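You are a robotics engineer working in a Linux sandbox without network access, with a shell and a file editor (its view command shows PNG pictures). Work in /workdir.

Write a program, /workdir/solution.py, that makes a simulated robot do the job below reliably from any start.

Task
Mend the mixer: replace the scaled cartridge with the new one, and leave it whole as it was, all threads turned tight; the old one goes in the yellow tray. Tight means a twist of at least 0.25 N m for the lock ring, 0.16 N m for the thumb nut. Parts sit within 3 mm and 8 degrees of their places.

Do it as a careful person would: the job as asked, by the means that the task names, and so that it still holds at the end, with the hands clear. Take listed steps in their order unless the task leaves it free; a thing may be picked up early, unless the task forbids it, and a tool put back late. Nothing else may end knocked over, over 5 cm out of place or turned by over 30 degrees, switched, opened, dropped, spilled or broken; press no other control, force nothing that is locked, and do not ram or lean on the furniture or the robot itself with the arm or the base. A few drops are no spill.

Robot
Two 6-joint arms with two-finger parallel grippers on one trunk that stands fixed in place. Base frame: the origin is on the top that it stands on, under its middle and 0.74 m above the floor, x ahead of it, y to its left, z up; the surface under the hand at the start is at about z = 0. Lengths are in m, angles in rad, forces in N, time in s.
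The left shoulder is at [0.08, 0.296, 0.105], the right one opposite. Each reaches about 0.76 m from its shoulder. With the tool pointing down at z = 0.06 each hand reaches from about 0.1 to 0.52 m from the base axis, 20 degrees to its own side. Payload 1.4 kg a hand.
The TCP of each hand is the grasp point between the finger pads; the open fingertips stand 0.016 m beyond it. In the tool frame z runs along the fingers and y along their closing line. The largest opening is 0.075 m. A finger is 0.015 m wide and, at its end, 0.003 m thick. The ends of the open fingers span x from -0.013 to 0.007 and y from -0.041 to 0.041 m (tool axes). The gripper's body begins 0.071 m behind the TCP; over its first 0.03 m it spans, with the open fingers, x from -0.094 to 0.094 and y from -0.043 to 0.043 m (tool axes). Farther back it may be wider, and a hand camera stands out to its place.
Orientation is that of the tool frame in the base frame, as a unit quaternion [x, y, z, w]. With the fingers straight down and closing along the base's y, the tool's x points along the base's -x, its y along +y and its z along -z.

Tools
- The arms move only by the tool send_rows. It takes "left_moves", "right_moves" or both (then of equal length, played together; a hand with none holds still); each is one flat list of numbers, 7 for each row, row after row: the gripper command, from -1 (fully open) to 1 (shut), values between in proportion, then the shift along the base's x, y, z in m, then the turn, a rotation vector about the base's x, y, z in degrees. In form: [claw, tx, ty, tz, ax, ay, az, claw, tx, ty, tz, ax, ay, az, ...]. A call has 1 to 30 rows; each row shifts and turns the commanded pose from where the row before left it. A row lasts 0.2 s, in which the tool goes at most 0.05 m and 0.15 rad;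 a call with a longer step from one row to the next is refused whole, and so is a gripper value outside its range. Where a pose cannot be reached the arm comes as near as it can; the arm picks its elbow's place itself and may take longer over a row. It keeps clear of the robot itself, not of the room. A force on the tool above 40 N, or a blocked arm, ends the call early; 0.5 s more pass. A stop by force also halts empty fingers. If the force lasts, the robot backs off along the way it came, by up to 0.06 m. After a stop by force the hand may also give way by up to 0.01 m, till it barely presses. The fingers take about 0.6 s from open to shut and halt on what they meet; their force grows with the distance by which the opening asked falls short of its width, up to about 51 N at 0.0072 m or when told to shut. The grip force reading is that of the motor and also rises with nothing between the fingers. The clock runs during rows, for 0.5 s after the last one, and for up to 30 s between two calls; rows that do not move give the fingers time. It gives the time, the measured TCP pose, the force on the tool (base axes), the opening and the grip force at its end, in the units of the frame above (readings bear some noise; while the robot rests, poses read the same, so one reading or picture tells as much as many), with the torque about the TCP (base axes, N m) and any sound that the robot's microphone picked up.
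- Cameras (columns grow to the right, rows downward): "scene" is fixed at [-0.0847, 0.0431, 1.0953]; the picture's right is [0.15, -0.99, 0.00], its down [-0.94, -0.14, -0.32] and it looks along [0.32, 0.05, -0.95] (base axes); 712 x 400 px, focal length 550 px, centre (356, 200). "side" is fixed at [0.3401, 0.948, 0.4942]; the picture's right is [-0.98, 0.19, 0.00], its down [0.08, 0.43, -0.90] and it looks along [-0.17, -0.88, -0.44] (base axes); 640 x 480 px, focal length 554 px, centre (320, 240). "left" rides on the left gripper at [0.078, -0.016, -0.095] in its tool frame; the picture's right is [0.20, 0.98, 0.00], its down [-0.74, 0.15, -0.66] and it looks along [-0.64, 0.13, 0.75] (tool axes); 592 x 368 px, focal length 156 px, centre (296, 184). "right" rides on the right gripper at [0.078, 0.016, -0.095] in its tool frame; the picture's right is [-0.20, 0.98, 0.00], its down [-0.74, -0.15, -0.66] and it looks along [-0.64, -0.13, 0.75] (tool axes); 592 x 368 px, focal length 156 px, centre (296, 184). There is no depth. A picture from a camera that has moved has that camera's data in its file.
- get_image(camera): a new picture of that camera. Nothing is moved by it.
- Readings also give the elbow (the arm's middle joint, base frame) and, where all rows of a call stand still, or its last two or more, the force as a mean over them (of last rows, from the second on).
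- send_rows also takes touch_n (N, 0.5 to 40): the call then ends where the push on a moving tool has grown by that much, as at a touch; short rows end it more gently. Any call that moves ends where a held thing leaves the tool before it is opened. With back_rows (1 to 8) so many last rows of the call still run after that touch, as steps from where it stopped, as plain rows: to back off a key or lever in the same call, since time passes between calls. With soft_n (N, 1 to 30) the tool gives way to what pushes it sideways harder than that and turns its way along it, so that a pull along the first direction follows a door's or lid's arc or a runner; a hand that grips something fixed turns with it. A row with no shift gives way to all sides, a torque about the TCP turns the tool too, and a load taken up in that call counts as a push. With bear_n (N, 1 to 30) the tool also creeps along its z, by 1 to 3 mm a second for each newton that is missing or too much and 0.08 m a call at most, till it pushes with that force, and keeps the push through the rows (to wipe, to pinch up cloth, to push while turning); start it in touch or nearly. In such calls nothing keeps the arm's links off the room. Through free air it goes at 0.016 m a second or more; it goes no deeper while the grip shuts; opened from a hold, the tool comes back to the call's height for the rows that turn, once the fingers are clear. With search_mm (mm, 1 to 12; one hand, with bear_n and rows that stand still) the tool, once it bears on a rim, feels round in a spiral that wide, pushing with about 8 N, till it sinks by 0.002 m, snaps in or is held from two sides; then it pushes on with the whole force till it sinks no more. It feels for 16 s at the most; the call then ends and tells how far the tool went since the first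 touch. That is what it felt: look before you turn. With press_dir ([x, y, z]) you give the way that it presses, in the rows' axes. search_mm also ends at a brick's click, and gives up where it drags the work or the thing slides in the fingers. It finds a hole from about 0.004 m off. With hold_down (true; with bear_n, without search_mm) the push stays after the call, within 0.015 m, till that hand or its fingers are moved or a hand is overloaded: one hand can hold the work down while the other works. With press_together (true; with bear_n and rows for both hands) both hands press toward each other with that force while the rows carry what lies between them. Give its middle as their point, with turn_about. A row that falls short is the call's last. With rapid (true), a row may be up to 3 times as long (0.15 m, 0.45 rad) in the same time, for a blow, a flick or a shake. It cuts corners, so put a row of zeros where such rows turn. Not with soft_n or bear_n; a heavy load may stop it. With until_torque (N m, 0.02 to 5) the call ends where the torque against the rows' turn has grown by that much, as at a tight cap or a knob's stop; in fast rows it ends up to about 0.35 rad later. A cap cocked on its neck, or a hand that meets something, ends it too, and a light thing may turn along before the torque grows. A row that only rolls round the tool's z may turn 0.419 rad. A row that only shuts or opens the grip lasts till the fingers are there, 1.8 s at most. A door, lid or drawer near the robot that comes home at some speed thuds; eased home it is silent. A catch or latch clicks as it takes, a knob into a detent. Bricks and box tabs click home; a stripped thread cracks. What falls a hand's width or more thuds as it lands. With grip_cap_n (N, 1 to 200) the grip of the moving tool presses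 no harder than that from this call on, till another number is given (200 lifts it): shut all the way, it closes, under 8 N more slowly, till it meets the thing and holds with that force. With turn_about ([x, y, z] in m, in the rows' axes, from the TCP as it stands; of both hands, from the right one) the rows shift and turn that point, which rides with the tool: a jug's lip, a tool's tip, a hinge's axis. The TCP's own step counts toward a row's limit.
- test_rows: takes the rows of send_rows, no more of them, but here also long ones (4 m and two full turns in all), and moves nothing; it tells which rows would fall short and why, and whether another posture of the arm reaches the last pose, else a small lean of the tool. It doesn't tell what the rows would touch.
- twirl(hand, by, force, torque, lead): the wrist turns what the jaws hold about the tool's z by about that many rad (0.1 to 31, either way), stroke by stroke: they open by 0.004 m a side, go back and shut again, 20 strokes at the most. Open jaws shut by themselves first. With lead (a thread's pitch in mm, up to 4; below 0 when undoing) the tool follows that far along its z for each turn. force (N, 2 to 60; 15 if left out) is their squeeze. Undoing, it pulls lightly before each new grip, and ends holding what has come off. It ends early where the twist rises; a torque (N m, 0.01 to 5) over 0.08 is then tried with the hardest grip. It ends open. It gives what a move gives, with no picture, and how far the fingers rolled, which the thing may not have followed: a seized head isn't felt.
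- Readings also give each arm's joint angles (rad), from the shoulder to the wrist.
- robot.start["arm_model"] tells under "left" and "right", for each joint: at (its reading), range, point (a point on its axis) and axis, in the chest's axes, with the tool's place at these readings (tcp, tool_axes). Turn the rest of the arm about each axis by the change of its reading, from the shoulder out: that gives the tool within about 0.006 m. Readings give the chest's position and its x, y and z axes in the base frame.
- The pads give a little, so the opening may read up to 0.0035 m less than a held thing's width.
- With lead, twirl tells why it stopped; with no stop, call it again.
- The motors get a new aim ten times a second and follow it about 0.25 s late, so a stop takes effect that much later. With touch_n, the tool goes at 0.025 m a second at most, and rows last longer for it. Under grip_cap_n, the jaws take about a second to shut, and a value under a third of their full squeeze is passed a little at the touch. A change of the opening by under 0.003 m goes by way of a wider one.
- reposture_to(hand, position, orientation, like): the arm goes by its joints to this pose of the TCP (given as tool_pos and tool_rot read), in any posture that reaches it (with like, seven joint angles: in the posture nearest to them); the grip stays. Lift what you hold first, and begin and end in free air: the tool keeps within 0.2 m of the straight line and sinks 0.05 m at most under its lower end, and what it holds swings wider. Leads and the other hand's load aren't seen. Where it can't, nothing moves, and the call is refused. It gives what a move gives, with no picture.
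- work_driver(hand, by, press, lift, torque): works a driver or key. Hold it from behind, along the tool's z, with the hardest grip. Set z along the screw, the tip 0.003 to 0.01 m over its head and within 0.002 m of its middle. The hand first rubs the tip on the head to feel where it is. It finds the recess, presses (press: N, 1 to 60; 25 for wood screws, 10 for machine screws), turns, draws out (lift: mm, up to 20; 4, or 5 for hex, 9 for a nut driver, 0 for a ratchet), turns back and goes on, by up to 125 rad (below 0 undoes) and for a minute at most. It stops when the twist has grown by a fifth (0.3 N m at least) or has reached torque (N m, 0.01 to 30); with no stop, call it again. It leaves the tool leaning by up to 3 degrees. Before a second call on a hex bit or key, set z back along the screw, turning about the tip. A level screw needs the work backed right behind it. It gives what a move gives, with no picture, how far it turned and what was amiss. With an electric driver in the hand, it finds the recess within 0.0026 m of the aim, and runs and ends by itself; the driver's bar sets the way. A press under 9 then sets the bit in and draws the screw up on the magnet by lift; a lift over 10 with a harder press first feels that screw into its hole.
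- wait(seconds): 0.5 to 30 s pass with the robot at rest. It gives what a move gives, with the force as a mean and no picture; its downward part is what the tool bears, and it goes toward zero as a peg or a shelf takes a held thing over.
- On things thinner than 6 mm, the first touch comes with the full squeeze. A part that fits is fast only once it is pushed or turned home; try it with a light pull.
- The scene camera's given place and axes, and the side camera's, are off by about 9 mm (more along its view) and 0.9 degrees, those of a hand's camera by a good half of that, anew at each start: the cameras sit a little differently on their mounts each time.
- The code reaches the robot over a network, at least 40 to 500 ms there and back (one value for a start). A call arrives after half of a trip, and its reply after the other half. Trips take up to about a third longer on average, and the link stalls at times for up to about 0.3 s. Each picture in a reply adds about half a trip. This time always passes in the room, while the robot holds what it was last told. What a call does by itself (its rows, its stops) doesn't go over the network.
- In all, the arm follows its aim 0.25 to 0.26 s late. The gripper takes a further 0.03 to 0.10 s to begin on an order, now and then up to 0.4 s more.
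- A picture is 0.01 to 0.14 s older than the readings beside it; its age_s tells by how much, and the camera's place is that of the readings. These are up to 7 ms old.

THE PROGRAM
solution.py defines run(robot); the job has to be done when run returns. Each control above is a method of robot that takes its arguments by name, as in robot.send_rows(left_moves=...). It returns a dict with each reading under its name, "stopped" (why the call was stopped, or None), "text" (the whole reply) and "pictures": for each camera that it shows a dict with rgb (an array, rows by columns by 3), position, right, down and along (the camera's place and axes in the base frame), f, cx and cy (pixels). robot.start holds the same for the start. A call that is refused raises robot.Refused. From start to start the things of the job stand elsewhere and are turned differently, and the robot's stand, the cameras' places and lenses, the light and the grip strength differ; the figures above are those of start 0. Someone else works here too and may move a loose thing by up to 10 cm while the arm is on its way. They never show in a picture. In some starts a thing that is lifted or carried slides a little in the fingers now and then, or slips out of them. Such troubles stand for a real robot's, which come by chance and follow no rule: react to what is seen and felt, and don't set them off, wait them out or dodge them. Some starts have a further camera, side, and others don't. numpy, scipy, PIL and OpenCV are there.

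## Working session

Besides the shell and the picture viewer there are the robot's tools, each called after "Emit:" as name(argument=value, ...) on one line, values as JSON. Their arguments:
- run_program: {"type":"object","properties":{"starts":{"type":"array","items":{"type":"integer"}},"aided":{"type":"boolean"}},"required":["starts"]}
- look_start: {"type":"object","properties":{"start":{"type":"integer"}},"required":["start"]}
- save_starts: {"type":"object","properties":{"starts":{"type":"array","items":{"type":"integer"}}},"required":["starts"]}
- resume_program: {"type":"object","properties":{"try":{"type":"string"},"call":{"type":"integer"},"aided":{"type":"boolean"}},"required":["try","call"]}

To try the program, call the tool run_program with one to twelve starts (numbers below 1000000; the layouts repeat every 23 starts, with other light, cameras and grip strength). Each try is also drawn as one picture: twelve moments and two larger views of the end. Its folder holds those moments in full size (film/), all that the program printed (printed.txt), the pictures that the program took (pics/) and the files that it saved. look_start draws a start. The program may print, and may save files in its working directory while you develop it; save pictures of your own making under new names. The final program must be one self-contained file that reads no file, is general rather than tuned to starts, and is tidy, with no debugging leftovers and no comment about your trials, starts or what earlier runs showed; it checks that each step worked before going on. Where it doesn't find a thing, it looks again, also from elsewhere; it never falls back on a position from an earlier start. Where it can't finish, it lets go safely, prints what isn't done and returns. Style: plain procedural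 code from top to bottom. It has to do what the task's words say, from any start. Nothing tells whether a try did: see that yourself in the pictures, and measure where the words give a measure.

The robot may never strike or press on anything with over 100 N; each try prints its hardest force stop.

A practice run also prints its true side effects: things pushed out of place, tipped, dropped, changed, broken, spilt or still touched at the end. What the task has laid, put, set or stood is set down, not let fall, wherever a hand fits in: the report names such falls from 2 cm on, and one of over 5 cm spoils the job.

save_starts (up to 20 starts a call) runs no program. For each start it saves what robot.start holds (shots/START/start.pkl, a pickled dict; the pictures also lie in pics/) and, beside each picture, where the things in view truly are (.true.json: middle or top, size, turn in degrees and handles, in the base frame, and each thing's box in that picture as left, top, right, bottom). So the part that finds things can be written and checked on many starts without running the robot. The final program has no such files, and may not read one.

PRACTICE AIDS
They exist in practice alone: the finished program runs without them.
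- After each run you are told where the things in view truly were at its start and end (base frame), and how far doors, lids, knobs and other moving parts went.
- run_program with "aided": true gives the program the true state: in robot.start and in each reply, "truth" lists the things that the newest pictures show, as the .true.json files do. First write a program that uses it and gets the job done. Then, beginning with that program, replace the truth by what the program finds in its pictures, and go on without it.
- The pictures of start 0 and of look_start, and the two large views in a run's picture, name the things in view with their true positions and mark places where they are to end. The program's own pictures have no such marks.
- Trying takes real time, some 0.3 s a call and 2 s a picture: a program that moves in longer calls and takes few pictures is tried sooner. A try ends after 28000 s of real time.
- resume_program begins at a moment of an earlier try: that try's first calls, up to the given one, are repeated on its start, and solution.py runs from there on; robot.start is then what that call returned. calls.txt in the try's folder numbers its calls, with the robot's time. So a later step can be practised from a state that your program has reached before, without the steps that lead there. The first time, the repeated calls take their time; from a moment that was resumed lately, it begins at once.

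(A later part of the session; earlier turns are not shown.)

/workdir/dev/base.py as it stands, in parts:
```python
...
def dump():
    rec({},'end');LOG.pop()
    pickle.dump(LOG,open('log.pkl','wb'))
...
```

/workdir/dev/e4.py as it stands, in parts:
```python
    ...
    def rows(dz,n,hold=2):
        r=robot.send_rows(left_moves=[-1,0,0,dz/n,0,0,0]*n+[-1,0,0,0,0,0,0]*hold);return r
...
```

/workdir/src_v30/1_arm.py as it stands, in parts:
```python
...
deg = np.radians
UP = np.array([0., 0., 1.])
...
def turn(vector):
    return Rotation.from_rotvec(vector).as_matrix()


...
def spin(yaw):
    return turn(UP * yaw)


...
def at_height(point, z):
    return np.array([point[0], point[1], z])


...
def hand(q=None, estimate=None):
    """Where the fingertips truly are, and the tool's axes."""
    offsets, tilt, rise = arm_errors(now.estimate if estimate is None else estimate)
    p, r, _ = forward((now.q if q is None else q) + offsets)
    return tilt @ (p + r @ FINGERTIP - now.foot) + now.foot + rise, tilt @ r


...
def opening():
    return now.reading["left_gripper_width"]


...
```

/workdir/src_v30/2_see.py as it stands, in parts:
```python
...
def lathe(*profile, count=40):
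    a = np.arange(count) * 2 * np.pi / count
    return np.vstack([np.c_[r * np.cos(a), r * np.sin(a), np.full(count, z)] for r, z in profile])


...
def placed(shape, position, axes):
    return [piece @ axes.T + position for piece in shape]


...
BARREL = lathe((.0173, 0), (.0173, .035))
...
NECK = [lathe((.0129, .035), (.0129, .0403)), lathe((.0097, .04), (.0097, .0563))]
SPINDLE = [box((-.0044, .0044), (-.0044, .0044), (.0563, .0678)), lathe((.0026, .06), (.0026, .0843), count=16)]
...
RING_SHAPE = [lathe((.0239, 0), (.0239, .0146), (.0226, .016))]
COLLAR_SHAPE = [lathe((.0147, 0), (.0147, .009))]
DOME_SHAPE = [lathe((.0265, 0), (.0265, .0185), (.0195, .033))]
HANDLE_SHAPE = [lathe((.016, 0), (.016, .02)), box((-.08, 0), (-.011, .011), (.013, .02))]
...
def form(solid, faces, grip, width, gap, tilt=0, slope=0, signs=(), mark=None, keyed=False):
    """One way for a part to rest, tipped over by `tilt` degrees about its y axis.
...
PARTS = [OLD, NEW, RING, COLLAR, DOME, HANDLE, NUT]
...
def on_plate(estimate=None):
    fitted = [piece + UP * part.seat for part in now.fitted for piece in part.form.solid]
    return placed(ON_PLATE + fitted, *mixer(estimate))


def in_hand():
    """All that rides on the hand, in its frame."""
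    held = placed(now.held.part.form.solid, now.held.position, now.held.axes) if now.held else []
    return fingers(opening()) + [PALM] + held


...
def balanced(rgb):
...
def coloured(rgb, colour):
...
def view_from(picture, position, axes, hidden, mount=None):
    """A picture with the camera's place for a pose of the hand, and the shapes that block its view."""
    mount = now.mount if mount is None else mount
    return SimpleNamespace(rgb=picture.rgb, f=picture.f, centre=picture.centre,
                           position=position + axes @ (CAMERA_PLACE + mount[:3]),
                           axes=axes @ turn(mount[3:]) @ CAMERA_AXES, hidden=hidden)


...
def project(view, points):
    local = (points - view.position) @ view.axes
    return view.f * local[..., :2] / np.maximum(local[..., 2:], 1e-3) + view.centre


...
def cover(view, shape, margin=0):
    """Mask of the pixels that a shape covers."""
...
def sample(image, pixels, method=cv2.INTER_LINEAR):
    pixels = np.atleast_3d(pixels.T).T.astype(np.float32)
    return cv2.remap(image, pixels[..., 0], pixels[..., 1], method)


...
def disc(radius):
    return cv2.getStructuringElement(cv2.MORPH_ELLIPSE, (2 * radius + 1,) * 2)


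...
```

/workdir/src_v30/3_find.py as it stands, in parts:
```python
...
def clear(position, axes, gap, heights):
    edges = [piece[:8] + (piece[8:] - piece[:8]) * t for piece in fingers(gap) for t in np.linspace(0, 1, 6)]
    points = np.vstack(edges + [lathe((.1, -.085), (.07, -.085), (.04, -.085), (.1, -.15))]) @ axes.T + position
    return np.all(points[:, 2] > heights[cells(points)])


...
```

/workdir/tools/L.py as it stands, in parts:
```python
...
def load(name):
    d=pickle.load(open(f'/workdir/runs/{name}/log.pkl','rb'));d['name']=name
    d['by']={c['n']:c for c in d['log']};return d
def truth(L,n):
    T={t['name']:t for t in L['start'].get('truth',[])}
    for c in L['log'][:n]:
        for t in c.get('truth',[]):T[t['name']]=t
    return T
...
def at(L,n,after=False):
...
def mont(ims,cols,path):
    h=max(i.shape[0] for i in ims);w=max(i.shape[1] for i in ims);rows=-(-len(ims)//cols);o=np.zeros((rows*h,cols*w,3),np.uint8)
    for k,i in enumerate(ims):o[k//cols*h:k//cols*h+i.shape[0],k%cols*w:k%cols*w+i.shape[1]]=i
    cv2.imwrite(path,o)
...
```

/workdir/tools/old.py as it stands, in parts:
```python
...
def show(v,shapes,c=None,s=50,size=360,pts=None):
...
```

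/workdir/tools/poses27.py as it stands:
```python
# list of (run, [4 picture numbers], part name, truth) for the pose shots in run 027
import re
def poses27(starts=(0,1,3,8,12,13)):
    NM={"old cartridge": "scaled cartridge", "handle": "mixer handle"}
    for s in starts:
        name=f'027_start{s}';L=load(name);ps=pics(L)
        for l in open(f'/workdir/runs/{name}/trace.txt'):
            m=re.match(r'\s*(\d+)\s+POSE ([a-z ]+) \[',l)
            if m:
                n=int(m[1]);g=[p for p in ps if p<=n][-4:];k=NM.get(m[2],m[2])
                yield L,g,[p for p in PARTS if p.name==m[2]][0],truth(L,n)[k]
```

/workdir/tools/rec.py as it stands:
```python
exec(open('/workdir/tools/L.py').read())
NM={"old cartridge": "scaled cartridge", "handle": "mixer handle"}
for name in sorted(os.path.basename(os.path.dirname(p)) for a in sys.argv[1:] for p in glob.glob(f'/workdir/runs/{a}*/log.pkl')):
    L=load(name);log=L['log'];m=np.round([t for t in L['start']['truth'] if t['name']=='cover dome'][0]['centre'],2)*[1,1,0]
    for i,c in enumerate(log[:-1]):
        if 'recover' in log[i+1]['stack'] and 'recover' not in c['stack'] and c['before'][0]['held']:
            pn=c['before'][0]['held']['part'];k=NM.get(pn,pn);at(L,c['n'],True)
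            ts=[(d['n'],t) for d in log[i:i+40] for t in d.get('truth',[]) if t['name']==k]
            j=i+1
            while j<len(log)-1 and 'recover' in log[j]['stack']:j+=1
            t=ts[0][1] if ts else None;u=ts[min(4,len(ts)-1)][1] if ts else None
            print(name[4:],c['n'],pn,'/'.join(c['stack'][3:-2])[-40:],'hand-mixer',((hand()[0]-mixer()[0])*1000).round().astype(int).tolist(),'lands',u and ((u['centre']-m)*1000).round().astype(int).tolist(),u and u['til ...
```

View /workdir/v/a.png

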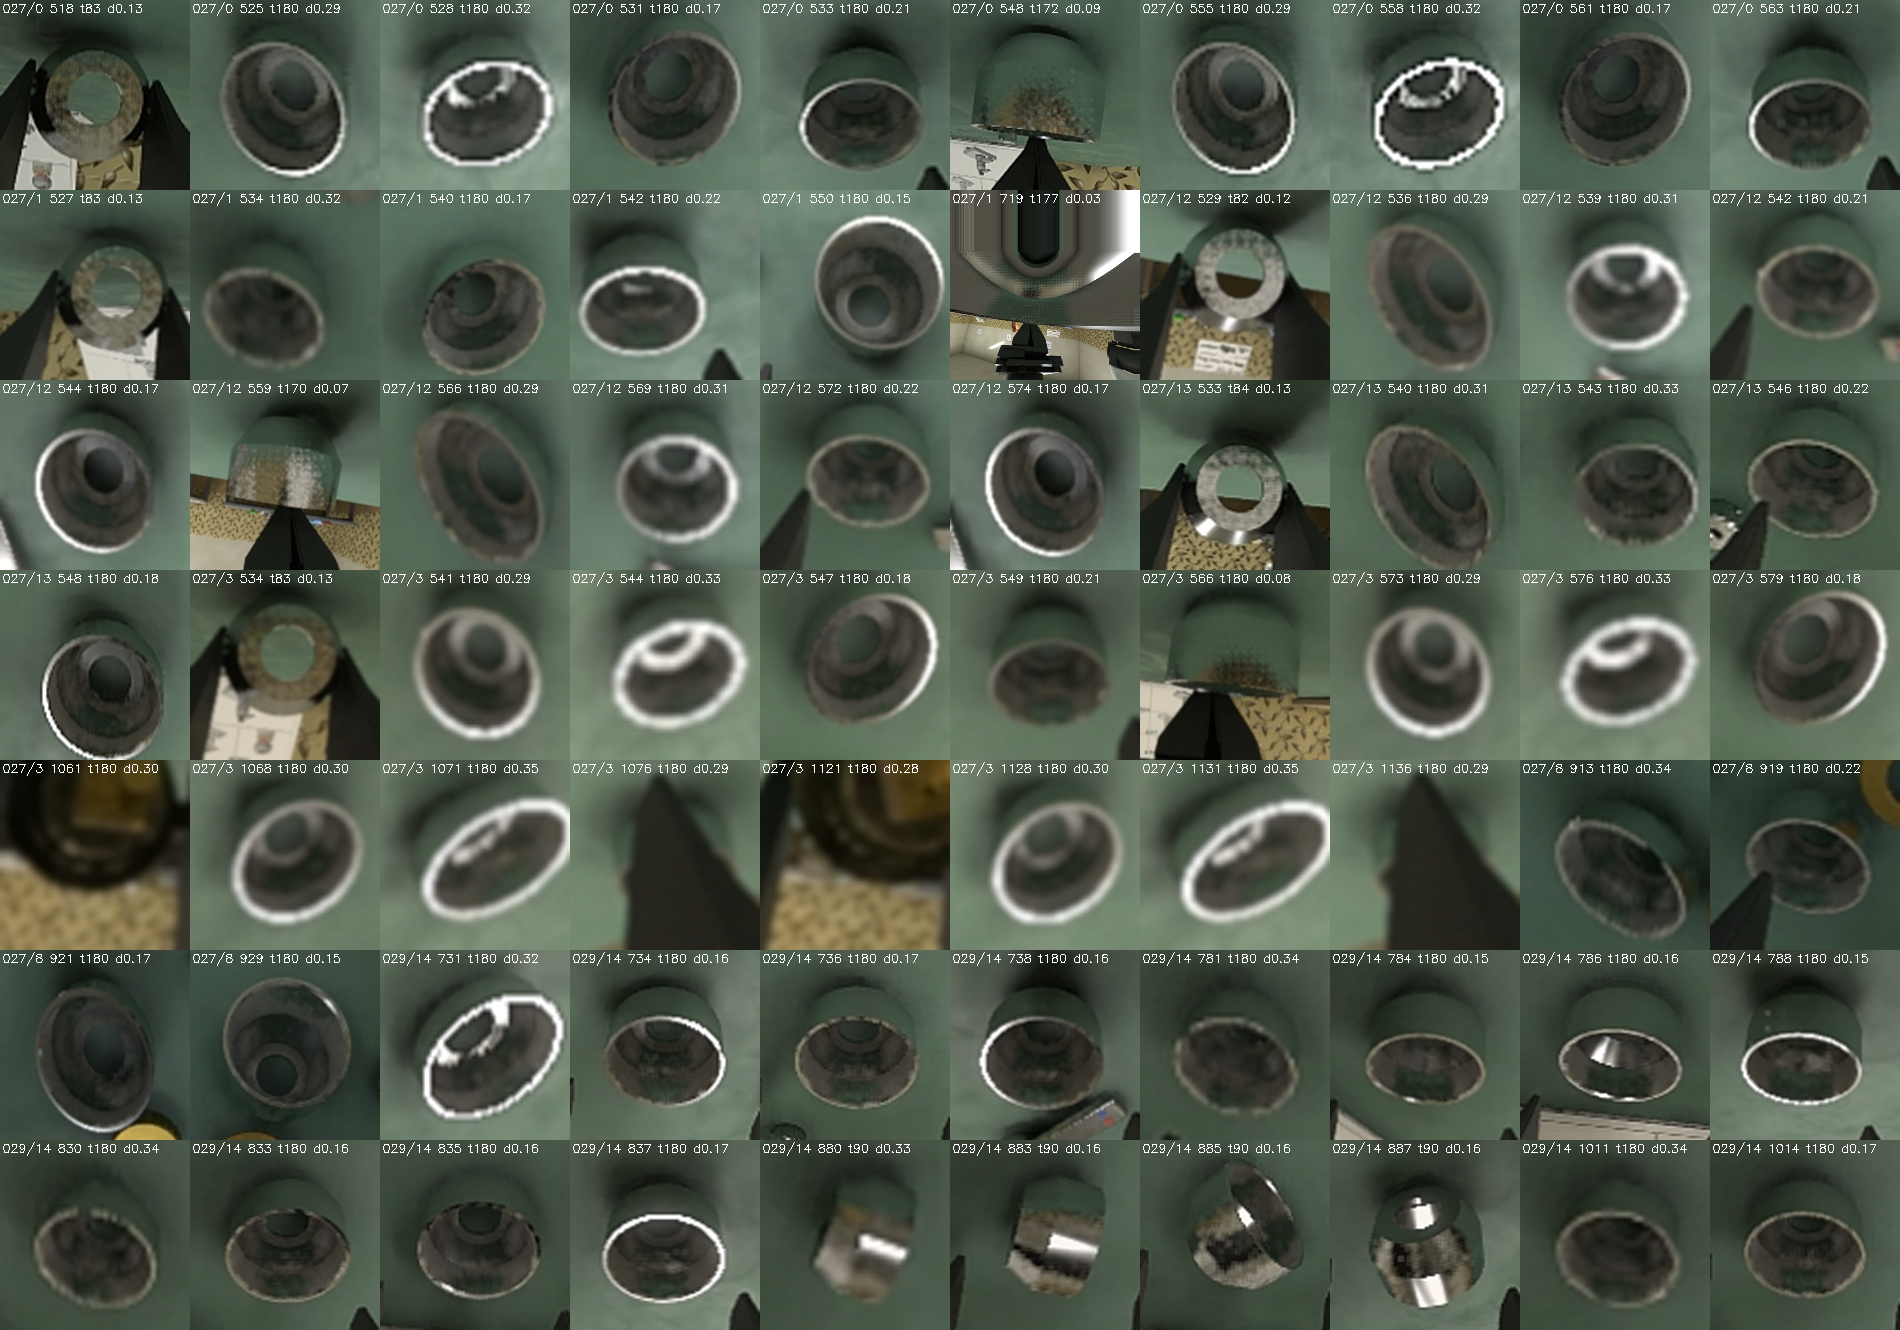

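```bash
cd /workdir && S=.06 python3 tools/gal.py "mixer handle" 30 180 025 027 029 && cp v/a.png v/h.png && S=.04 python3 tools/gal.py "lock ring" 30 180 027 029 && cp v/a.png v/r.png && S=.025 python3 tools/gal.py "thumb nut" 30 180 027 029 && python3 - <<'E'
import cv2,numpy as np
a=[cv2.imread('/workdir/v/%s.png'%k) for k in 'hra']
cv2.imwrite('/workdir/v/b.png',np.vstack([a[0][:190*3],a[1][:190*3],a[2][:190*2]]))
E
python3 tools/rec.py 029
```

```text
75
40
71
start0 138 handle sist/remove/park/free_spot/travel/follow hand-mixer [11, 22, 193] lands [-30, 2, 138] 36 abs [0.21, 0.202, 0.138] recover calls 36
start0 186 cover dome /remove/take_off/lift_off/rise/go/follow hand-mixer [-1, 2, 147] lands [-1, 1, 112] 5 abs [0.239, 0.201, 0.112] recover calls 3
start1 142 handle sist/remove/park/free_spot/travel/follow hand-mixer [-37, 181, 191] lands [-27, 129, 7] 11 abs [0.313, 0.279, 0.007] recover calls 14
start1 189 limit collar sist/remove/park/free_spot/travel/follow hand-mixer [-202, 385, 191] lands [-153, 345, 5] 0 abs [0.187, 0.495, 0.005] recover calls 14
start1 352 lock ring st/put_on/lower_into_place/travel/follow hand-mixer [-135, 414, 195] lands [-146, 469, 8] 0 abs [0.194, 0.619, 0.008] recover calls 14
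start1 494 limit collar st/put_on/lower_into_place/travel/follow hand-mixer [-85, 300, 193] lands [-133, 348, 5] 0 abs [0.207, 0.498, 0.005] recover calls 14
start14 243 lock ring sist/remove/park/free_spot/travel/follow hand-mixer [-8, 59, 191] lands [38, 184, 8] 0 abs [0.378, 0.334, 0.008] recover calls 26
start14 284 old cartridge st/persist/persist/discard/travel/follow hand-mixer [-55, -123, 192] lands [57, -226, 16] 90 abs [0.397, -0.076, 0.016] recover calls 115
start14 449 new cartridge st/put_on/lower_into_place/travel/follow hand-mixer [-124, -40, 192] lands [-107, -122, 16] 90 abs [0.233, 0.028, 0.016] recover calls 65
start14 722 cover dome st/put_on/lower_into_place/travel/follow hand-mixer [-37, 241, 189] lands [-244, 381, 17] 180 abs [0.096, 0.531, 0.017] recover calls 260
start14 1106 cover dome ersist/put_on/lower_into_place/go/follow hand-mixer [4, 0, 141] lands [-212, 400, 200] 179 abs [0.128, 0.55, 0.2] recover calls 573
start3 145 handle sist/remove/park/free_spot/travel/follow hand-mixer [-8, 33, 189] lands [-110, -137, 7] 11 abs [0.18, 0.013, 0.007] recover calls 112
start3 270 cover dome sist/remove/park/free_spot/travel/follow hand-mixer [-77, 368, 188] lands [-324, 519, 17] 0 abs [-0.034, 0.669, 0.017] recover calls 14
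start3 384 old cartridge st/persist/persist/discard/travel/follow hand-mixer [-20, -144, 201] lands [119, -116, 43] 0 abs [0.409, 0.034, 0.043] recover calls 14
start3 551 lock ring st/put_on/lower_into_place/travel/follow hand-mixer [-52, 351, 193] lands [-103, 460, 8] 180 abs [0.187, 0.61, 0.008] recover calls 172
start3 845 limit collar st/put_on/lower_into_place/travel/follow hand-mixer [40, 151, 194] lands [35, 218, 5] 0 abs [0.325, 0.368, 0.005] recover calls 14
start3 1020 thumb nut st/put_on/lower_into_place/travel/follow hand-mixer [-8, 303, 190] lands [-58, 357, 8] 0 abs [0.232, 0.507, 0.008] recover calls 14
start6 120 thumb nut sist/remove/park/free_spot/travel/follow hand-mixer [-181, 406, 191] lands [-139, 348, 8] 0 abs [0.151, 0.498, 0.008] recover calls 14
start6 165 cover dome sist/remove/park/free_spot/travel/follow hand-mixer [8, 155, 189] lands [12, 335, 17] 180 abs [0.302, 0.485, 0.017] recover calls 315
start6 550 lock ring /remove/take_off/lift_off/rise/go/follow hand-mixer [-1, 1, 167] lands [0, 0, 106] 0 abs [0.29, 0.15, 0.106] recover calls 41
start6 607 old cartridge st/persist/persist/discard/travel/follow hand-mixer [-146, -238, 86] lands [-134, -74, 17] 90 abs [0.156, 0.076, 0.017] recover calls 243
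start6 871 old cartridge ist/discard/fetch/pick_up/rise/go/follow hand-mixer [31, 316, 190] lands None None abs None recover calls 31
start6 952 new cartridge ut_on/fetch/park/free_spot/travel/follow hand-mixer [-74, 18, 190] lands None None abs None recover calls 190
start8 120 thumb nut sist/remove/park/free_spot/travel/follow hand-mixer [-134, 313, 189] lands [-77, 273, 8] 0 abs [0.263, 0.473, 0.008] recover calls 14
start8 146 handle sist/remove/park/free_spot/travel/follow hand-mixer [-68, 250, 189] lands [-14, 168, 10] 180 abs [0.326, 0.368, 0.01] recover calls 307
```

View /workdir/v/b.png

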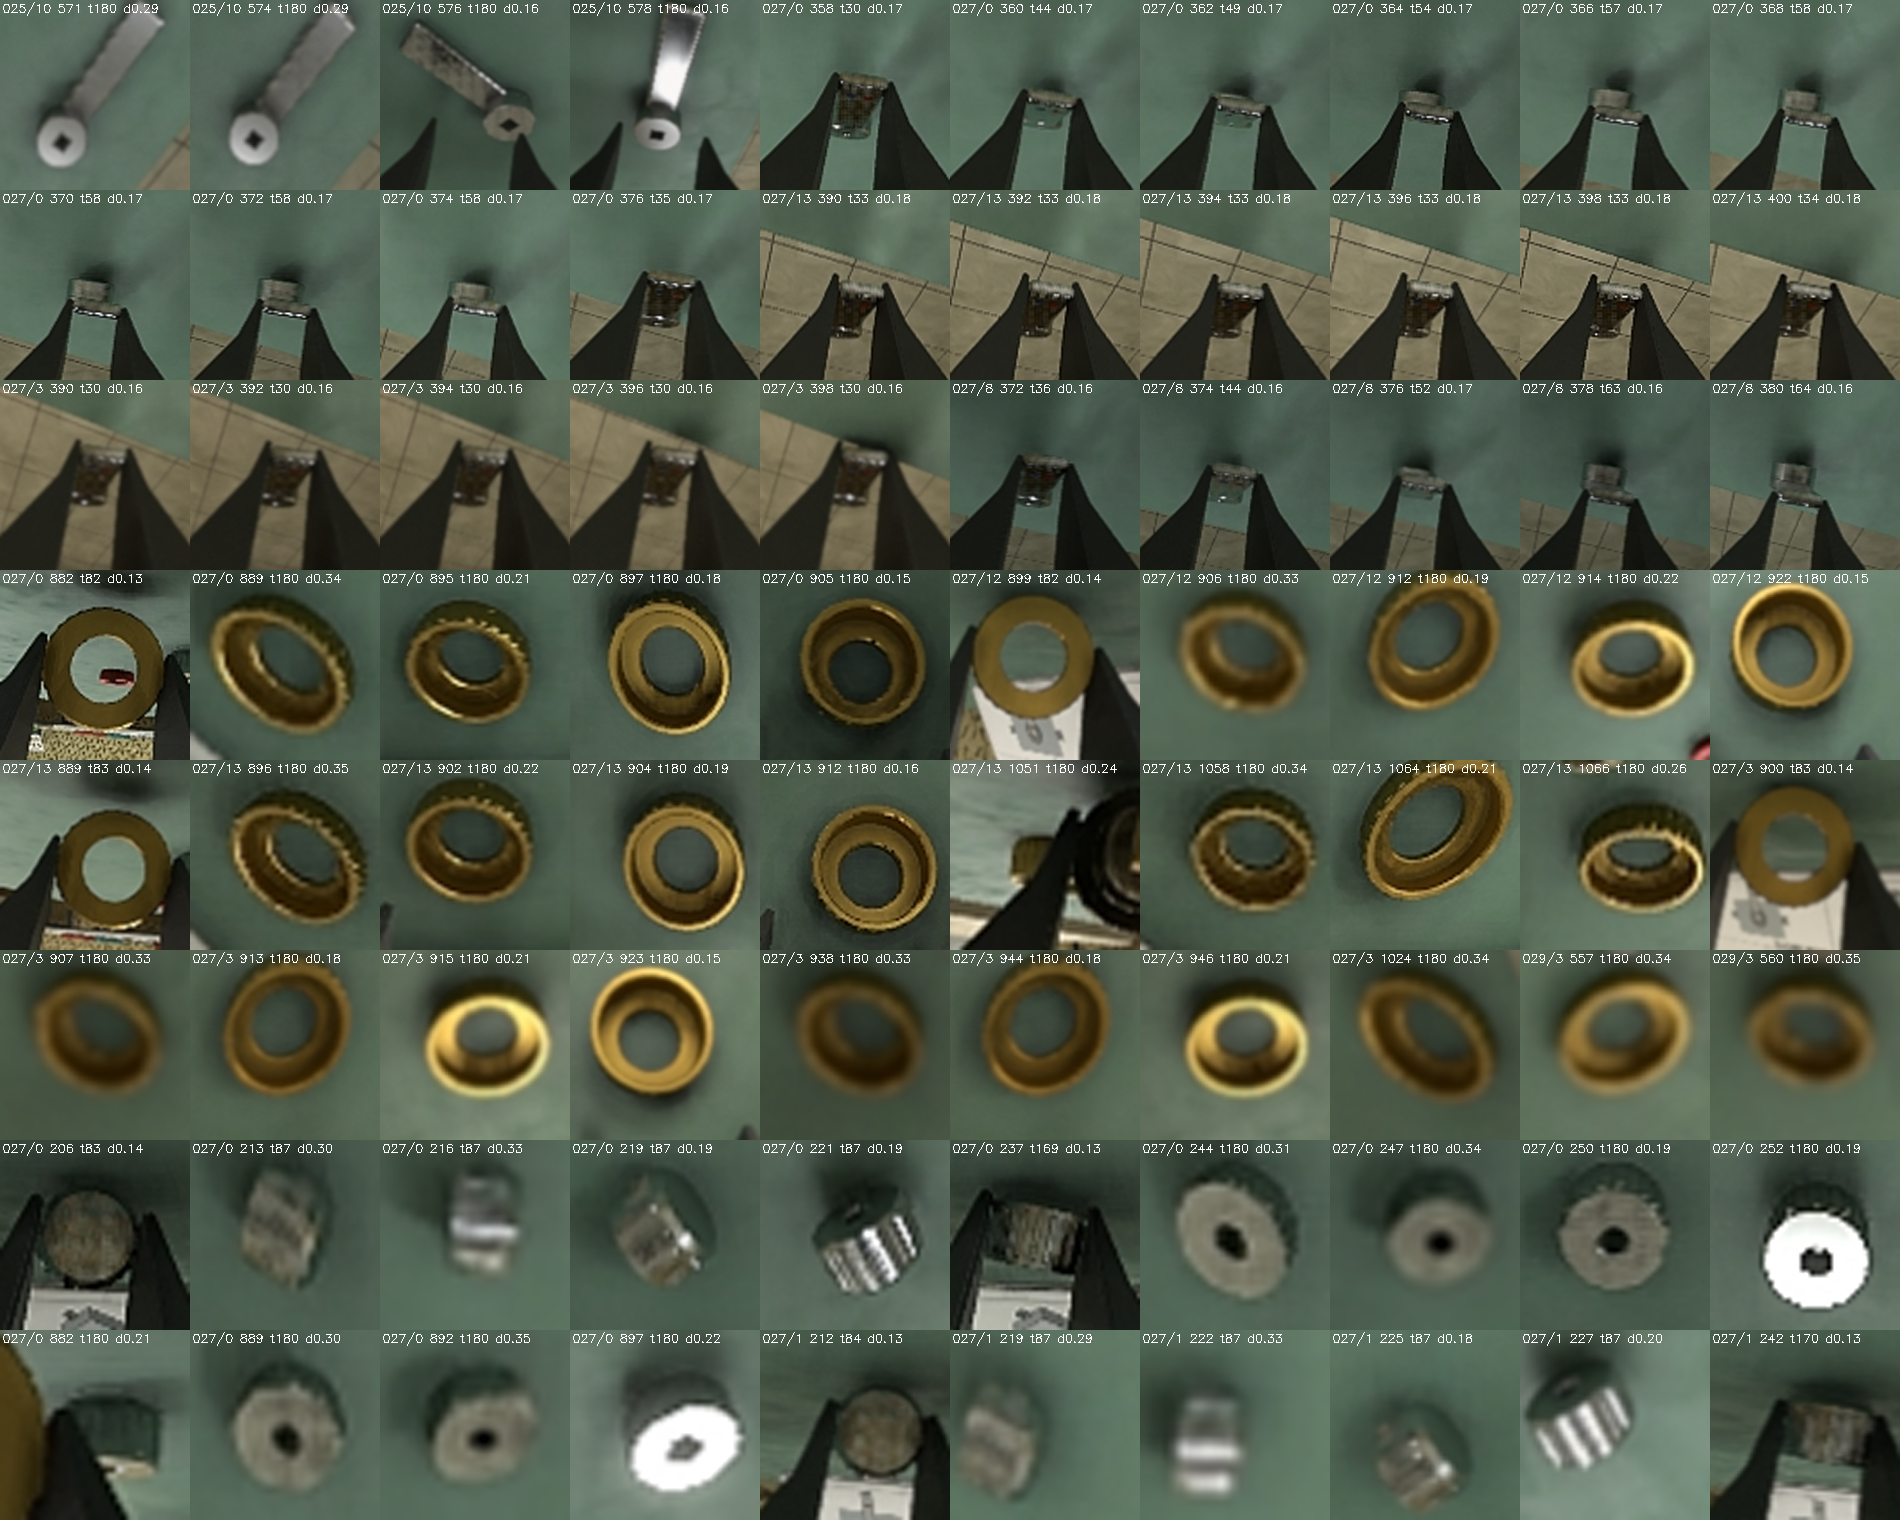

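```bash
cd /workdir
cat > tools/sets.py <<'E'
"""builds v/sets.pkl: groups of views (station + close) of a part at rest, with truth"""
exec(open('/workdir/tools/L.py').read())
exec(open('/workdir/tools/poses27.py').read())
NM={"old cartridge": "scaled cartridge", "handle": "mixer handle"}
out=[]
def pack(L,n):
    c=L['by'][n];pic=at(L,n);v=view_from(pic,*hand(),placed(in_hand(),*hand())+on_plate())
    return dict(n=n,png=c['picture']['rgb'],f=v.f,centre=v.centre,position=v.position,axes=v.axes,hidden=v.hidden,state=c['before'],width=opening())
def mix(L):
    m=[t for t in L['start']['truth'] if t['name']=='cover dome'];return np.round(m[0]['centre'],2)*[1,1,0] if m else None
for L,g,part,t in poses27():
    if t['centre'][2]<.06:out.append(dict(run=L['name'],part=part.name,truth=t,far=[pack(L,n) for n in g[:2]],close=[pack(L,n) for n in g[2:]],m=mix(L)))
for run in sorted(os.path.basename(os.path.dirname(p)) for a in sys.argv[1:] for p in glob.glob(f'/workdir/runs/{a}*/log.pkl')):
    L=load(run);P=[c for c in L['log'] if 'picture' in c];tr=open(f'/workdir/runs/{run}/trace.txt').read().split('\n')
    i=0
    while i<len(P):
        c=P[i]
        if 'find' in c['stack'] and 'inspect' in c['stack'] and i+1<len(P) and 'inspect' in P[i+1]['stack'] and 'find' not in P[i+1]['stack']:
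            j=i+1
            while j<len(P) and 'inspect' in P[j]['stack'] and 'find' not in P[j]['stack']:j+=1
            l=[l for l in tr if l[:4].strip().isdigit() and int(l[:4])<=c['n'] and l[4:].split()[0] in('pick_up','stand_up')][-1]
            name=' '.join(l[4:].split()[1:-1]);t=truth(L,P[j-1]['n']).get(NM.get(name,name));t0=truth(L,c['n']).get(NM.get(name,name))
            out.append(dict(run=run,part=name,truth=t,truth0=t0,far=[pack(L,c['n'])],close=[pack(L,d['n']) for d in P[i+1:j]],m=mix(L)));i=j
        else:i+=1
pickle.dump(out,open('/workdir/v/sets.pkl','wb'))
import collections
print(sorted(collections.Counter((s['part'],round(s['truth']['tilt']/30)*30) for s in out).items()))
E
time python3 tools/sets.py 028 029 030; python3 -c "
import pickle;s=pickle.load(open('/workdir/v/sets.pkl','rb'));print(len(s),s[0]['truth'],s[-1]['truth'])"
```

```text
[(('cover dome', 0), 32), (('cover dome', 90), 36), (('cover dome', 120), 3), (('cover dome', 180), 27), (('handle', 0), 34), (('handle', 90), 1), (('handle', 180), 15), (('limit collar', 0), 32), (('limit collar', 90), 5), (('limit collar', 180), 5), (('lock ring', 0), 40), (('lock ring', 90), 2), (('lock ring', 180), 13), (('new cartridge', 0), 51), (('new cartridge', 90), 2), (('old cartridge', 0), 18), (('old cartridge', 90), 26), (('thumb nut', 0), 29), (('thumb nut', 90), 6), (('thumb nut', 180), 6)]
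383 {'name': 'thumb nut', 'centre': [0.234, 0.548, 0.008], 'size': [0.025, 0.025, 0.016], 'yaw': 30.0, 'tilt': 0, 'foot_top_z': [0.0, 0.016]} {'name': 'thumb nut', 'centre': [0.208, 0.538, 0.008], 'size': [0.025, 0.025, 0.016], 'yaw': 22.0, 'tilt': 0, 'foot_top_z': [0.0, 0.016]}
real	0m46.238s
user	0m27.687s
sys	0m17.125s
```

```bash
cd /workdir && cat > tools/M.py <<'E'
exec(open('/workdir/tools/L.py').read())
from scipy.spatial import ConvexHull
import time
SETS=pickle.load(open('/workdir/v/sets.pkl','rb'));BY={p.name:p for p in PARTS}
def view_of(d):
    rgb=balanced(cv2.imdecode(np.frombuffer(d['png'],np.uint8),1))
    return SimpleNamespace(rgb=rgb,f=d['f'],centre=d['centre'],position=d['position'],axes=d['axes'],hidden=d['hidden'])
def F(solid,tilt,colour,shiny=False,lids=(),holes=(),slope=0):
    axes=turn([0,deg(tilt-slope),0]);lift=-UP*(np.vstack(solid)@axes.T)[:,2].min()
    S=placed(solid,lift,axes);mid=(np.vstack(S).min(0)+np.vstack(S).max(0))/2
    return SimpleNamespace(tilt=tilt,solid=[p-mid for p in S],mid=mid,hulls=[ConvexHull(p) for p in S],colour=colour,shiny=shiny,oblong=tilt%180!=0 or solid is HANDLE_SHAPE,
        lids=placed(lids,lift-mid,axes),holes=placed(holes,lift-mid,axes),up=axes[:,2])
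ALL={'thumb nut':[F([lathe((.0122,0),(.0122,.0137),(.0107,.016))],t,'chrome',True) for t in (0,90,180)],
 'cover dome':[F(DOME_SHAPE,t,'chrome',True,[lathe((.0263,0))],[lathe((.0105,.033))]) for t in (0,90,116,180)],
 'handle':[F(HANDLE_SHAPE,0,'chrome',True,slope=11),F(HANDLE_SHAPE,180,'chrome',True)],
 'lock ring':[F(RING_SHAPE,t,'yellow',False,[],[lathe((.0125,.015))]) for t in (0,90,180)],
 'limit collar':[F(COLLAR_SHAPE,t,'reddish',False,[],[lathe((.008,.0045))]) for t in (0,90)],
 'old cartridge':[F([BARREL]+NECK+SPINDLE,t,'any') for t in (0,90)]}
ALL['new cartridge']=ALL['old cartridge']
HOR=-.05;PX=.001
def paint(mask,pieces,value,eye,half):
    for p in pieces:
        if len(p):
            q=(eye+(p-eye)*eye[2]/(eye[2]-p[:,2:]))[:,1::-1]/PX+half
            cv2.fillConvexPoly(mask,cv2.convexHull(np.int32(q*8)),value,shift=3)
    return mask
def portrait(form,eye,yaw,half):
    R=spin(yaw);sight=-eye/np.linalg.norm(eye)@R;pieces=[]
    for piece,hull in zip(form.solid,form.hulls):
        n=hull.equations[:,:3];facing=n@sight
        pieces.append(piece[np.unique(hull.simplices[(facing<0)&(sight[2]-2*facing*n[:,2]>HOR)])] if form.shiny else piece)
    pieces+=form.lids*int(form.up@sight>0)
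    z=lambda:np.zeros((2*half+1,)*2,np.float32)
    T=paint(paint(z(),placed(pieces,0,R),1,eye,half),placed(form.holes,0,R),0,eye,half)
    return T,cv2.dilate(paint(z(),placed(form.solid,0,R),1,eye,half),disc(10))
def match(form,views,near,reach=20,show=None):
    point=at_height(near,form.mid[2]);half=int(np.linalg.norm(np.vstack(form.solid),axis=1).max()*1.5/PX)+12
    g=np.arange(-half-reach,half+reach+1)*PX;patch=point+np.stack(np.meshgrid(g,g,[0.],indexing='ij'),-1)[:,:,0]
    yaws=deg(np.arange(0,360,10)) if form.oblong else [0];S=np.zeros((len(views),len(yaws)));P=np.zeros((len(views),len(yaws),2));keep={}
    for i,v in enumerate(views):
        m=(coloured(v.rgb,form.colour)-.5)*(cover(v,v.hidden,2)==0);O=sample(m.astype(np.float32),project(v,patch))+.5
        for j,y in enumerate(yaws):
            T,W=portrait(form,v.position-point,y,half)
            d=2*cv2.matchTemplate(O,T,cv2.TM_CCORR)/(T.sum()+cv2.matchTemplate(O*(O>.6),W,cv2.TM_CCORR))
            k=np.unravel_index(d.argmax(),d.shape);S[i,j]=d.max();P[i,j]=(np.array(k)-reach)*PX;keep[i,j]=(O[k[0]:k[0]+2*half+1,k[1]:k[1]+2*half+1],T)
    j=S.mean(0).argmax()
    if show is not None:
        for i in range(len(views)):
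            O,T=keep[i,j];im=np.uint8(np.dstack([O*255,O*255,T*255]));show.append(cv2.resize(im,(120,120),interpolation=cv2.INTER_AREA))
    return S.mean(0)[j],point+[*P[:,j].mean(0),0],yaws[j],S.mean(0)
def near_of(s,views):
    # truth, shifted into the estimated frame
    at_state=s['close'][-1]['state'][0];e=at_state['estimate'];c=np.array(s['truth']['centre'])
    return (c-s['m'])@spin(e[10]).T+[e[8],e[9],0] if s['m'] is not None else c
E
cat > tools/m1.py <<'E'
exec(open('/workdir/tools/M.py').read())
import collections
for name in sys.argv[1].split(','):
  seen=collections.Counter();rows=collections.defaultdict(list)
  for s in SETS:
    if name not in s['part'] or s['truth']['centre'][2]>.05:continue
    key=(s['run'],tuple(s['truth']['centre']));seen[key]+=1
    if seen[key]>2:continue
    V=[view_of(d) for d in s['close']];c=near_of(s,V)
    if min(np.linalg.norm(v.position-c) for v in V)>.25:continue
    t0=time.time();R=[match(f,V,c) for f in ALL[s['part']]];best=int(np.argmax([r[0] for r in R]));tl=ALL[s['part']][best].tilt
    rows[s['truth']['tilt']//5*5].append('%s %4d %s %s d%s yaw %4.0f (%s) %s'%(s['run'][:3]+'/'+s['run'][9:].ljust(2),s['close'][0]['n'],len(V),np.round([r[0] for r in R],2),((R[best][1]-c)[:2]*1000).round(),np.degrees(R[best][2]),s['truth']['yaw'],'' if abs(tl-s['truth']['tilt'])<15 else 'WRONG %d'%tl))
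  for k in sorted(rows):
    print(name,k,len(rows[k]));R=rows[k];print('\n'.join(R if len(R)<13 else [r for i,r in enumerate(R) if 'WRONG' in r or i%4==0]))
print(time.time()-t0)
E
time python3 tools/m1.py dome,ring
```

```text
dome 0 31
027/0   499 2 [0.88 0.75 0.74 0.6 ] d[2. 5.] yaw    0 (29.0) 
027/1   509 2 [0.79 0.82 0.81 0.69] d[-5. -2.] yaw  200 (-23.0) WRONG 90
027/8   548 2 [0.92 0.85 0.84 0.75] d[2. 6.] yaw    0 (41.0) 
028/11  474 3 [0.94 0.8  0.79 0.71] d[4. 2.] yaw    0 (18.0) 
028/20  513 3 [0.94 0.79 0.8  0.72] d[2. 2.] yaw    0 (-22.0) 
029/14  706 3 [0.94 0.77 0.78 0.73] d[ 0. -1.] yaw    0 (-19.0) 
030/13  478 3 [0.94 0.8  0.8  0.76] d[ 6. -3.] yaw    0 (-13.0) 
030/17  510 3 [0.92 0.81 0.82 0.74] d[-2. -1.] yaw    0 (-18.0) 
030/22  647 3 [0.89 0.74 0.76 0.69] d[ 3. -2.] yaw    0 (44.0) 
dome 90 18
029/14  883 3 [0.72 0.89 0.87 0.83] d[1. 0.] yaw  300 (-147.0) 
029/14 1396 3 [0.65 0.88 0.85 0.79] d[2. 3.] yaw  300 (123.0) 
029/14 1576 3 [0.67 0.89 0.86 0.8 ] d[1. 2.] yaw  310 (40.0) 
029/6   276 3 [0.69 0.9  0.87 0.83] d[2. 7.] yaw  310 (-139.0) 
029/6   374 3 [0.71 0.93 0.9  0.83] d[1. 7.] yaw  310 (-139.0) 
dome 120 2
029/6   443 3 [0.69 0.82 0.91 0.75] d[2. 7.] yaw  320 (-139.0) 
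029/6   458 3 [0.68 0.82 0.9  0.76] d[1. 7.] yaw  320 (-139.0) 
dome 180 27
027/0   531 2 [0.54 0.66 0.68 0.8 ] d[1. 5.] yaw    0 (147.0) 
027/3   547 2 [0.57 0.69 0.66 0.81] d[6. 0.] yaw    0 (139.0) 
027/13  546 2 [0.57 0.68 0.71 0.81] d[ 8. 11.] yaw    0 (146.0) 
029/14  784 3 [0.7  0.64 0.61 0.77] d[ 1. -1.] yaw    0 (33.0) 
029/14 1014 3 [0.66 0.73 0.7  0.82] d[ 2. -2.] yaw    0 (-136.0) 
029/14 1189 3 [0.69 0.65 0.61 0.76] d[1. 0.] yaw    0 (-58.0) 
029/6   186 3 [0.66 0.73 0.69 0.73] d[2. 5.] yaw    0 (64.0) 
ring 0 40
027/0   864 2 [0.88 0.73 0.8 ] d[2. 2.] yaw    0 (-68.0) 
027/3   883 2 [0.87 0.74 0.82] d[ 2. -1.] yaw    0 (-55.0) 
027/8   951 2 [0.29 0.64 0.42] d[11. 20.] yaw  140 (-49.0) WRONG 90
027/12  882 2 [0.87 0.74 0.81] d[ 1. -1.] yaw    0 (-88.0) 
028/2   335 3 [0.86 0.64 0.76] d[1. 4.] yaw    0 (-65.0) 
028/4   405 3 [0.86 0.67 0.78] d[-1. -1.] yaw    0 (-91.0) 
029/1   373 3 [0.86 0.67 0.77] d[7. 4.] yaw    0 (-46.0) 
029/3   718 3 [0.82 0.68 0.78] d[ 3. -5.] yaw    0 (141.0) 
030/13  326 3 [0.82 0.63 0.72] d[12.  0.] yaw    0 (-47.0) 
030/18  336 3 [0.92 0.69 0.81] d[5. 4.] yaw    0 (-26.0) 
030/22  496 3 [0.86 0.7  0.79] d[1. 1.] yaw    0 (-42.0) 
ring 90 2
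029/3   668 3 [0.68 0.81 0.7 ] d[ 3. -4.] yaw  340 (82.0) 
029/3   680 3 [0.68 0.8  0.69] d[ 3. -3.] yaw  340 (82.0) 
ring 180 12
027/0   895 2 [0.82 0.71 0.9 ] d[4. 1.] yaw    0 (156.0) 
027/0   926 2 [0.82 0.71 0.9 ] d[3. 2.] yaw    0 (156.0) 
027/3   913 2 [0.77 0.67 0.84] d[ 2. -0.] yaw    0 (136.0) 
027/3   944 2 [0.77 0.68 0.84] d[ 3. -1.] yaw    0 (134.0) 
027/12  912 2 [0.77 0.7  0.85] d[2. 0.] yaw    0 (135.0) 
027/12  943 2 [0.78 0.7  0.86] d[2. 0.] yaw    0 (135.0) 
027/13  902 2 [0.82 0.73 0.9 ] d[9. 5.] yaw    0 (156.0) 
027/13  932 2 [0.81 0.73 0.89] d[9. 5.] yaw    0 (156.0) 
029/3   563 3 [0.78 0.67 0.86] d[ 3. -3.] yaw    0 (20.0) 
029/3   575 3 [0.79 0.67 0.86] d[ 1. -2.] yaw    0 (20.0) 
029/3   622 3 [0.75 0.65 0.82] d[ 4. -3.] yaw    0 (16.0) 
029/3   634 3 [0.71 0.75 0.82] d[ 4. -4.] yaw    0 (5.0) 
0.9464099407196045
real	3m46.685s
user	3m44.838s
sys	0m1.374s
```

```bash
cd /workdir && (python3 tools/m1.py nut,collar > v/o1.txt &  python3 tools/m1.py handle,cartridge > v/o2.txt; wait); cat v/o1.txt v/o2.txt
```

```text
nut 0 29
027/0   188 2 [0.95 0.89 0.96] d[5. 1.] yaw    0 (30.0) WRONG 180
027/1   195 2 [0.96 0.89 0.96] d[ 1. -1.] yaw    0 (24.0) WRONG 180
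027/3   195 2 [0.94 0.87 0.97] d[ 3. -1.] yaw    0 (33.0) WRONG 180
027/12  193 2 [0.96 0.91 0.97] d[ 0. -0.] yaw    0 (28.0) WRONG 180
027/13  195 2 [0.96 0.91 0.97] d[7. 3.] yaw    0 (29.0) WRONG 180
028/11  588 3 [0.94 0.91 0.94] d[ 4. -1.] yaw    0 (30.0) WRONG 180
028/2   622 3 [0.79 0.77 0.79] d[-0. -1.] yaw    0 (12.0) WRONG 180
029/1   644 3 [0.96 0.92 0.96] d[3. 0.] yaw    0 (29.0) 
029/3  1029 3 [0.96 0.91 0.96] d[-2. -7.] yaw    0 (19.0) WRONG 180
029/3  1041 3 [0.96 0.92 0.96] d[-2. -7.] yaw    0 (19.0) WRONG 180
029/6   129 3 [0.95 0.91 0.96] d[-1.  4.] yaw    0 (40.0) WRONG 180
029/8   129 3 [0.94 0.9  0.96] d[ 1. -0.] yaw    0 (4.0) WRONG 180
030/10  616 3 [0.96 0.91 0.96] d[ 1. -3.] yaw    0 (25.0) WRONG 180
030/15  579 3 [0.97 0.93 0.96] d[-1. -3.] yaw    0 (34.0) 
030/17  598 3 [0.96 0.92 0.96] d[-2. -6.] yaw    0 (28.0) WRONG 180
030/18  564 3 [0.95 0.91 0.95] d[3. 1.] yaw    0 (34.0) WRONG 180
030/19  652 3 [0.97 0.93 0.96] d[-2. -4.] yaw    0 (29.0) 
030/7   621 3 [0.95 0.92 0.95] d[-2. -8.] yaw    0 (22.0) WRONG 180
nut 85 6
027/0   219 2 [0.85 0.91 0.81] d[5. 2.] yaw  140 (51.0) 
027/1   225 2 [0.86 0.91 0.83] d[3. 1.] yaw  140 (52.0) 
027/3   225 2 [0.86 0.91 0.82] d[4. 0.] yaw  140 (52.0) 
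027/8   223 2 [0.85 0.91 0.82] d[3. 6.] yaw  140 (54.0) 
027/12  223 2 [0.85 0.92 0.8 ] d[0. 2.] yaw  330 (52.0) 
027/13  226 2 [0.85 0.93 0.81] d[6. 8.] yaw  140 (52.0) 
nut 180 6
027/0   250 2 [0.92 0.85 0.95] d[4. 3.] yaw    0 (99.0) 
027/1   255 2 [0.91 0.85 0.95] d[2. 0.] yaw    0 (101.0) 
027/3   255 2 [0.92 0.85 0.97] d[ 4. -1.] yaw    0 (100.0) 
027/8   254 2 [0.92 0.86 0.95] d[3. 6.] yaw    0 (104.0) 
027/12  253 2 [0.93 0.86 0.97] d[0. 2.] yaw    0 (98.0) 
027/13  256 2 [0.94 0.88 0.98] d[5. 5.] yaw    0 (97.0) 
collar 0 32
027/0   659 2 [0.87 0.74] d[2. 4.] yaw    0 (8.0) 
027/12  675 2 [0.89 0.78] d[1. 0.] yaw    0 (-18.0) 
028/2   438 3 [0.9  0.76] d[-1.  2.] yaw    0 (-5.0) 
029/1   198 3 [0.86 0.78] d[4. 5.] yaw    0 (3.0) 
029/14  666 3 [0.9  0.77] d[ 1. -1.] yaw    0 (16.0) 
030/10  486 3 [0.87 0.77] d[ 3. -1.] yaw    0 (18.0) 
030/17  456 3 [0.88 0.75] d[ 0. -4.] yaw    0 (18.0) 
030/21  431 3 [0.91 0.76] d[-1. -3.] yaw    0 (32.0) 
collar 90 5
027/0   691 2 [0.71 0.82] d[3. 4.] yaw  160 (67.0) 
027/3   714 2 [0.71 0.84] d[4. 0.] yaw  160 (-111.0) 
027/8   713 2 [0.69 0.85] d[3. 4.] yaw  140 (43.0) 
027/12  706 2 [0.7  0.86] d[0. 1.] yaw  130 (43.0) 
027/13  710 2 [0.7  0.79] d[ 5. 13.] yaw    0 (90.0) 
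collar 180 5
027/0   722 2 [0.86 0.74] d[4. 5.] yaw    0 (126.0) WRONG 0
027/3   744 2 [0.86 0.78] d[4. 1.] yaw    0 (165.0) WRONG 0
027/8   743 2 [0.89 0.76] d[3. 4.] yaw    0 (78.0) WRONG 0
027/12  737 2 [0.89 0.78] d[2. 1.] yaw    0 (127.0) WRONG 0
027/13  741 2 [0.84 0.72] d[ 5. 13.] yaw    0 (154.0) WRONG 0
0.839545488357544
handle 10 34
027/0   338 2 [0.93 0.93] d[3. 7.] yaw  190 (102.0) 
027/0   397 2 [0.88 0.89] d[-20. -20.] yaw    0 (102.0) WRONG 180
027/3   352 2 [0.92 0.92] d[5. 0.] yaw  190 (103.0) 
027/13  354 2 [0.94 0.92] d[ 8. 14.] yaw  190 (98.0) 
028/20  560 3 [0.96 0.91] d[1. 3.] yaw  100 (9.0) 
029/1   151 3 [0.95 0.92] d[3. 0.] yaw    0 (-89.0) 
029/3   213 3 [0.94 0.92] d[ 5. -3.] yaw  310 (-143.0) 
030/13  546 3 [0.94 0.91] d[9. 0.] yaw  100 (13.0) 
030/18  518 3 [0.94 0.9 ] d[3. 5.] yaw  100 (9.0) 
030/5   537 3 [0.92 0.88] d[8. 7.] yaw  110 (16.0) 
handle 175 1
027/8   411 2 [0.75 0.74] d[8. 2.] yaw   20 (100.0) WRONG 0
handle 180 11
029/8   155 3 [0.91 0.95] d[ 2. -1.] yaw  220 (130.0) 
029/8   167 3 [0.92 0.94] d[ 2. -0.] yaw  220 (130.0) 
029/8   199 3 [0.87 0.89] d[5. 1.] yaw  160 (64.0) 
029/8   232 3 [0.89 0.91] d[3. 0.] yaw  330 (-124.0) 
029/8   244 3 [0.89 0.91] d[3. 1.] yaw  330 (-124.0) 
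029/8   277 3 [0.88 0.9 ] d[4. 1.] yaw  330 (-124.0) 
029/8   289 3 [0.89 0.9 ] d[4. 1.] yaw  330 (-124.0) 
029/8   323 3 [0.89 0.91] d[4. 1.] yaw  330 (-124.0) 
029/8   335 3 [0.88 0.9 ] d[3. 1.] yaw  330 (-124.0) 
029/8   368 3 [0.89 0.91] d[4. 0.] yaw  330 (-124.0) 
029/8   380 3 [0.89 0.91] d[4. 1.] yaw  330 (-124.0) 
cartridge 0 55
027/0  1027 2 [0.94 0.77] d[3. 5.] yaw    0 (-23.0) 
027/1  1095 2 [0.95 0.78] d[5. 4.] yaw    0 (-56.0) 
027/12 1109 2 [0.94 0.79] d[3. 1.] yaw    0 (-51.0) 
028/12  329 2 [0.97 0.82] d[-1. -1.] yaw    0 (131.0) 
028/12  411 1 [0.97 0.92] d[-2.  0.] yaw    0 (130.0) 
028/12  482 2 [0.97 0.82] d[-2.  0.] yaw    0 (131.0) 
028/2   294 3 [0.94 0.76] d[ 1. -2.] yaw    0 (-122.0) 
028/4   298 3 [0.83 0.77] d[-2.  1.] yaw    0 (77.0) 
029/14  394 3 [0.97 0.79] d[4. 3.] yaw    0 (19.0) 
029/14  521 3 [0.97 0.75] d[4. 2.] yaw    0 (38.0) 
029/3   469 3 [0.96 0.78] d[ 3. -1.] yaw    0 (-4.0) 
030/13  286 3 [0.95 0.79] d[1. 3.] yaw    0 (-60.0) 
030/17  290 2 [0.93 0.84] d[1. 2.] yaw    0 (-11.0) 
030/21  291 3 [0.97 0.79] d[0. 2.] yaw    0 (-21.0) 
cartridge 80 4
029/6   739 3 [0.67 0.83] d[2. 5.] yaw  100 (-166.0) 
029/6   761 3 [0.67 0.86] d[2. 6.] yaw  100 (-172.0) 
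029/6   802 3 [0.65 0.93] d[3. 4.] yaw  100 (-168.0) 
029/6   845 3 [0.94 0.78] d[-4. -6.] yaw    0 (-168.0) WRONG 0
cartridge 90 21
027/0  1088 2 [0.74 0.94] d[3. 4.] yaw  160 (67.0) 
027/3  1134 2 [0.74 0.96] d[3. 1.] yaw  340 (72.0) 
027/13 1125 2 [0.74 0.94] d[8. 5.] yaw  290 (24.0) 
029/14  356 3 [0.64 0.95] d[6. 1.] yaw  140 (-128.0) 
029/6   627 3 [0.75 0.93] d[ 1. -2.] yaw  170 (-101.0) 
029/6   718 3 [0.66 0.87] d[1. 4.] yaw  110 (-161.0) 
2.0181338787078857
```

```bash
cd /workdir && cat > tools/m2.py <<'E'
exec(open('/workdir/tools/M.py').read())
ims=[]
for key in sys.argv[1:]:
    run,n=key.split(':');r,st=run.split('/')
    s=[s for s in SETS if s['run']==f'{r}_start{st}' and s['close'][0]['n']==int(n)][0]
    V=[view_of(d) for d in s['close']];c=near_of(s,V);row=[]
    for v,d in zip(V,s['close']):
        g=np.arange(-55,56)*.001;patch=c+np.stack(np.meshgrid(g,g,[0.],indexing='ij'),-1)[:,:,0]
        row.append(cv2.resize(sample(cv2.imdecode(np.frombuffer(d['png'],np.uint8),1)[...,::-1].copy(),project(v,patch)),(120,120)))
    row+=[row[0]*0]*(3-len(row))
    for f in ALL[s['part']]:
        sh=[];r=match(f,V,c,show=sh);cv2.putText(sh[0],'%d %.2f'%(f.tilt,r[0]),(2,12),0,.45,(0,255,0),1);row+=sh+[row[0]*0]*(3-len(sh))
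    ims+=row+[row[0]*0]*(15-len(row))
mont(ims,15,'/workdir/v/a.png')
E
python3 tools/m2.py 027/1:509 029/14:784 029/6:186 029/14:883 029/6:443 027/8:951 029/3:634 029/3:718 029/3:668
```

```text
(no output)
```

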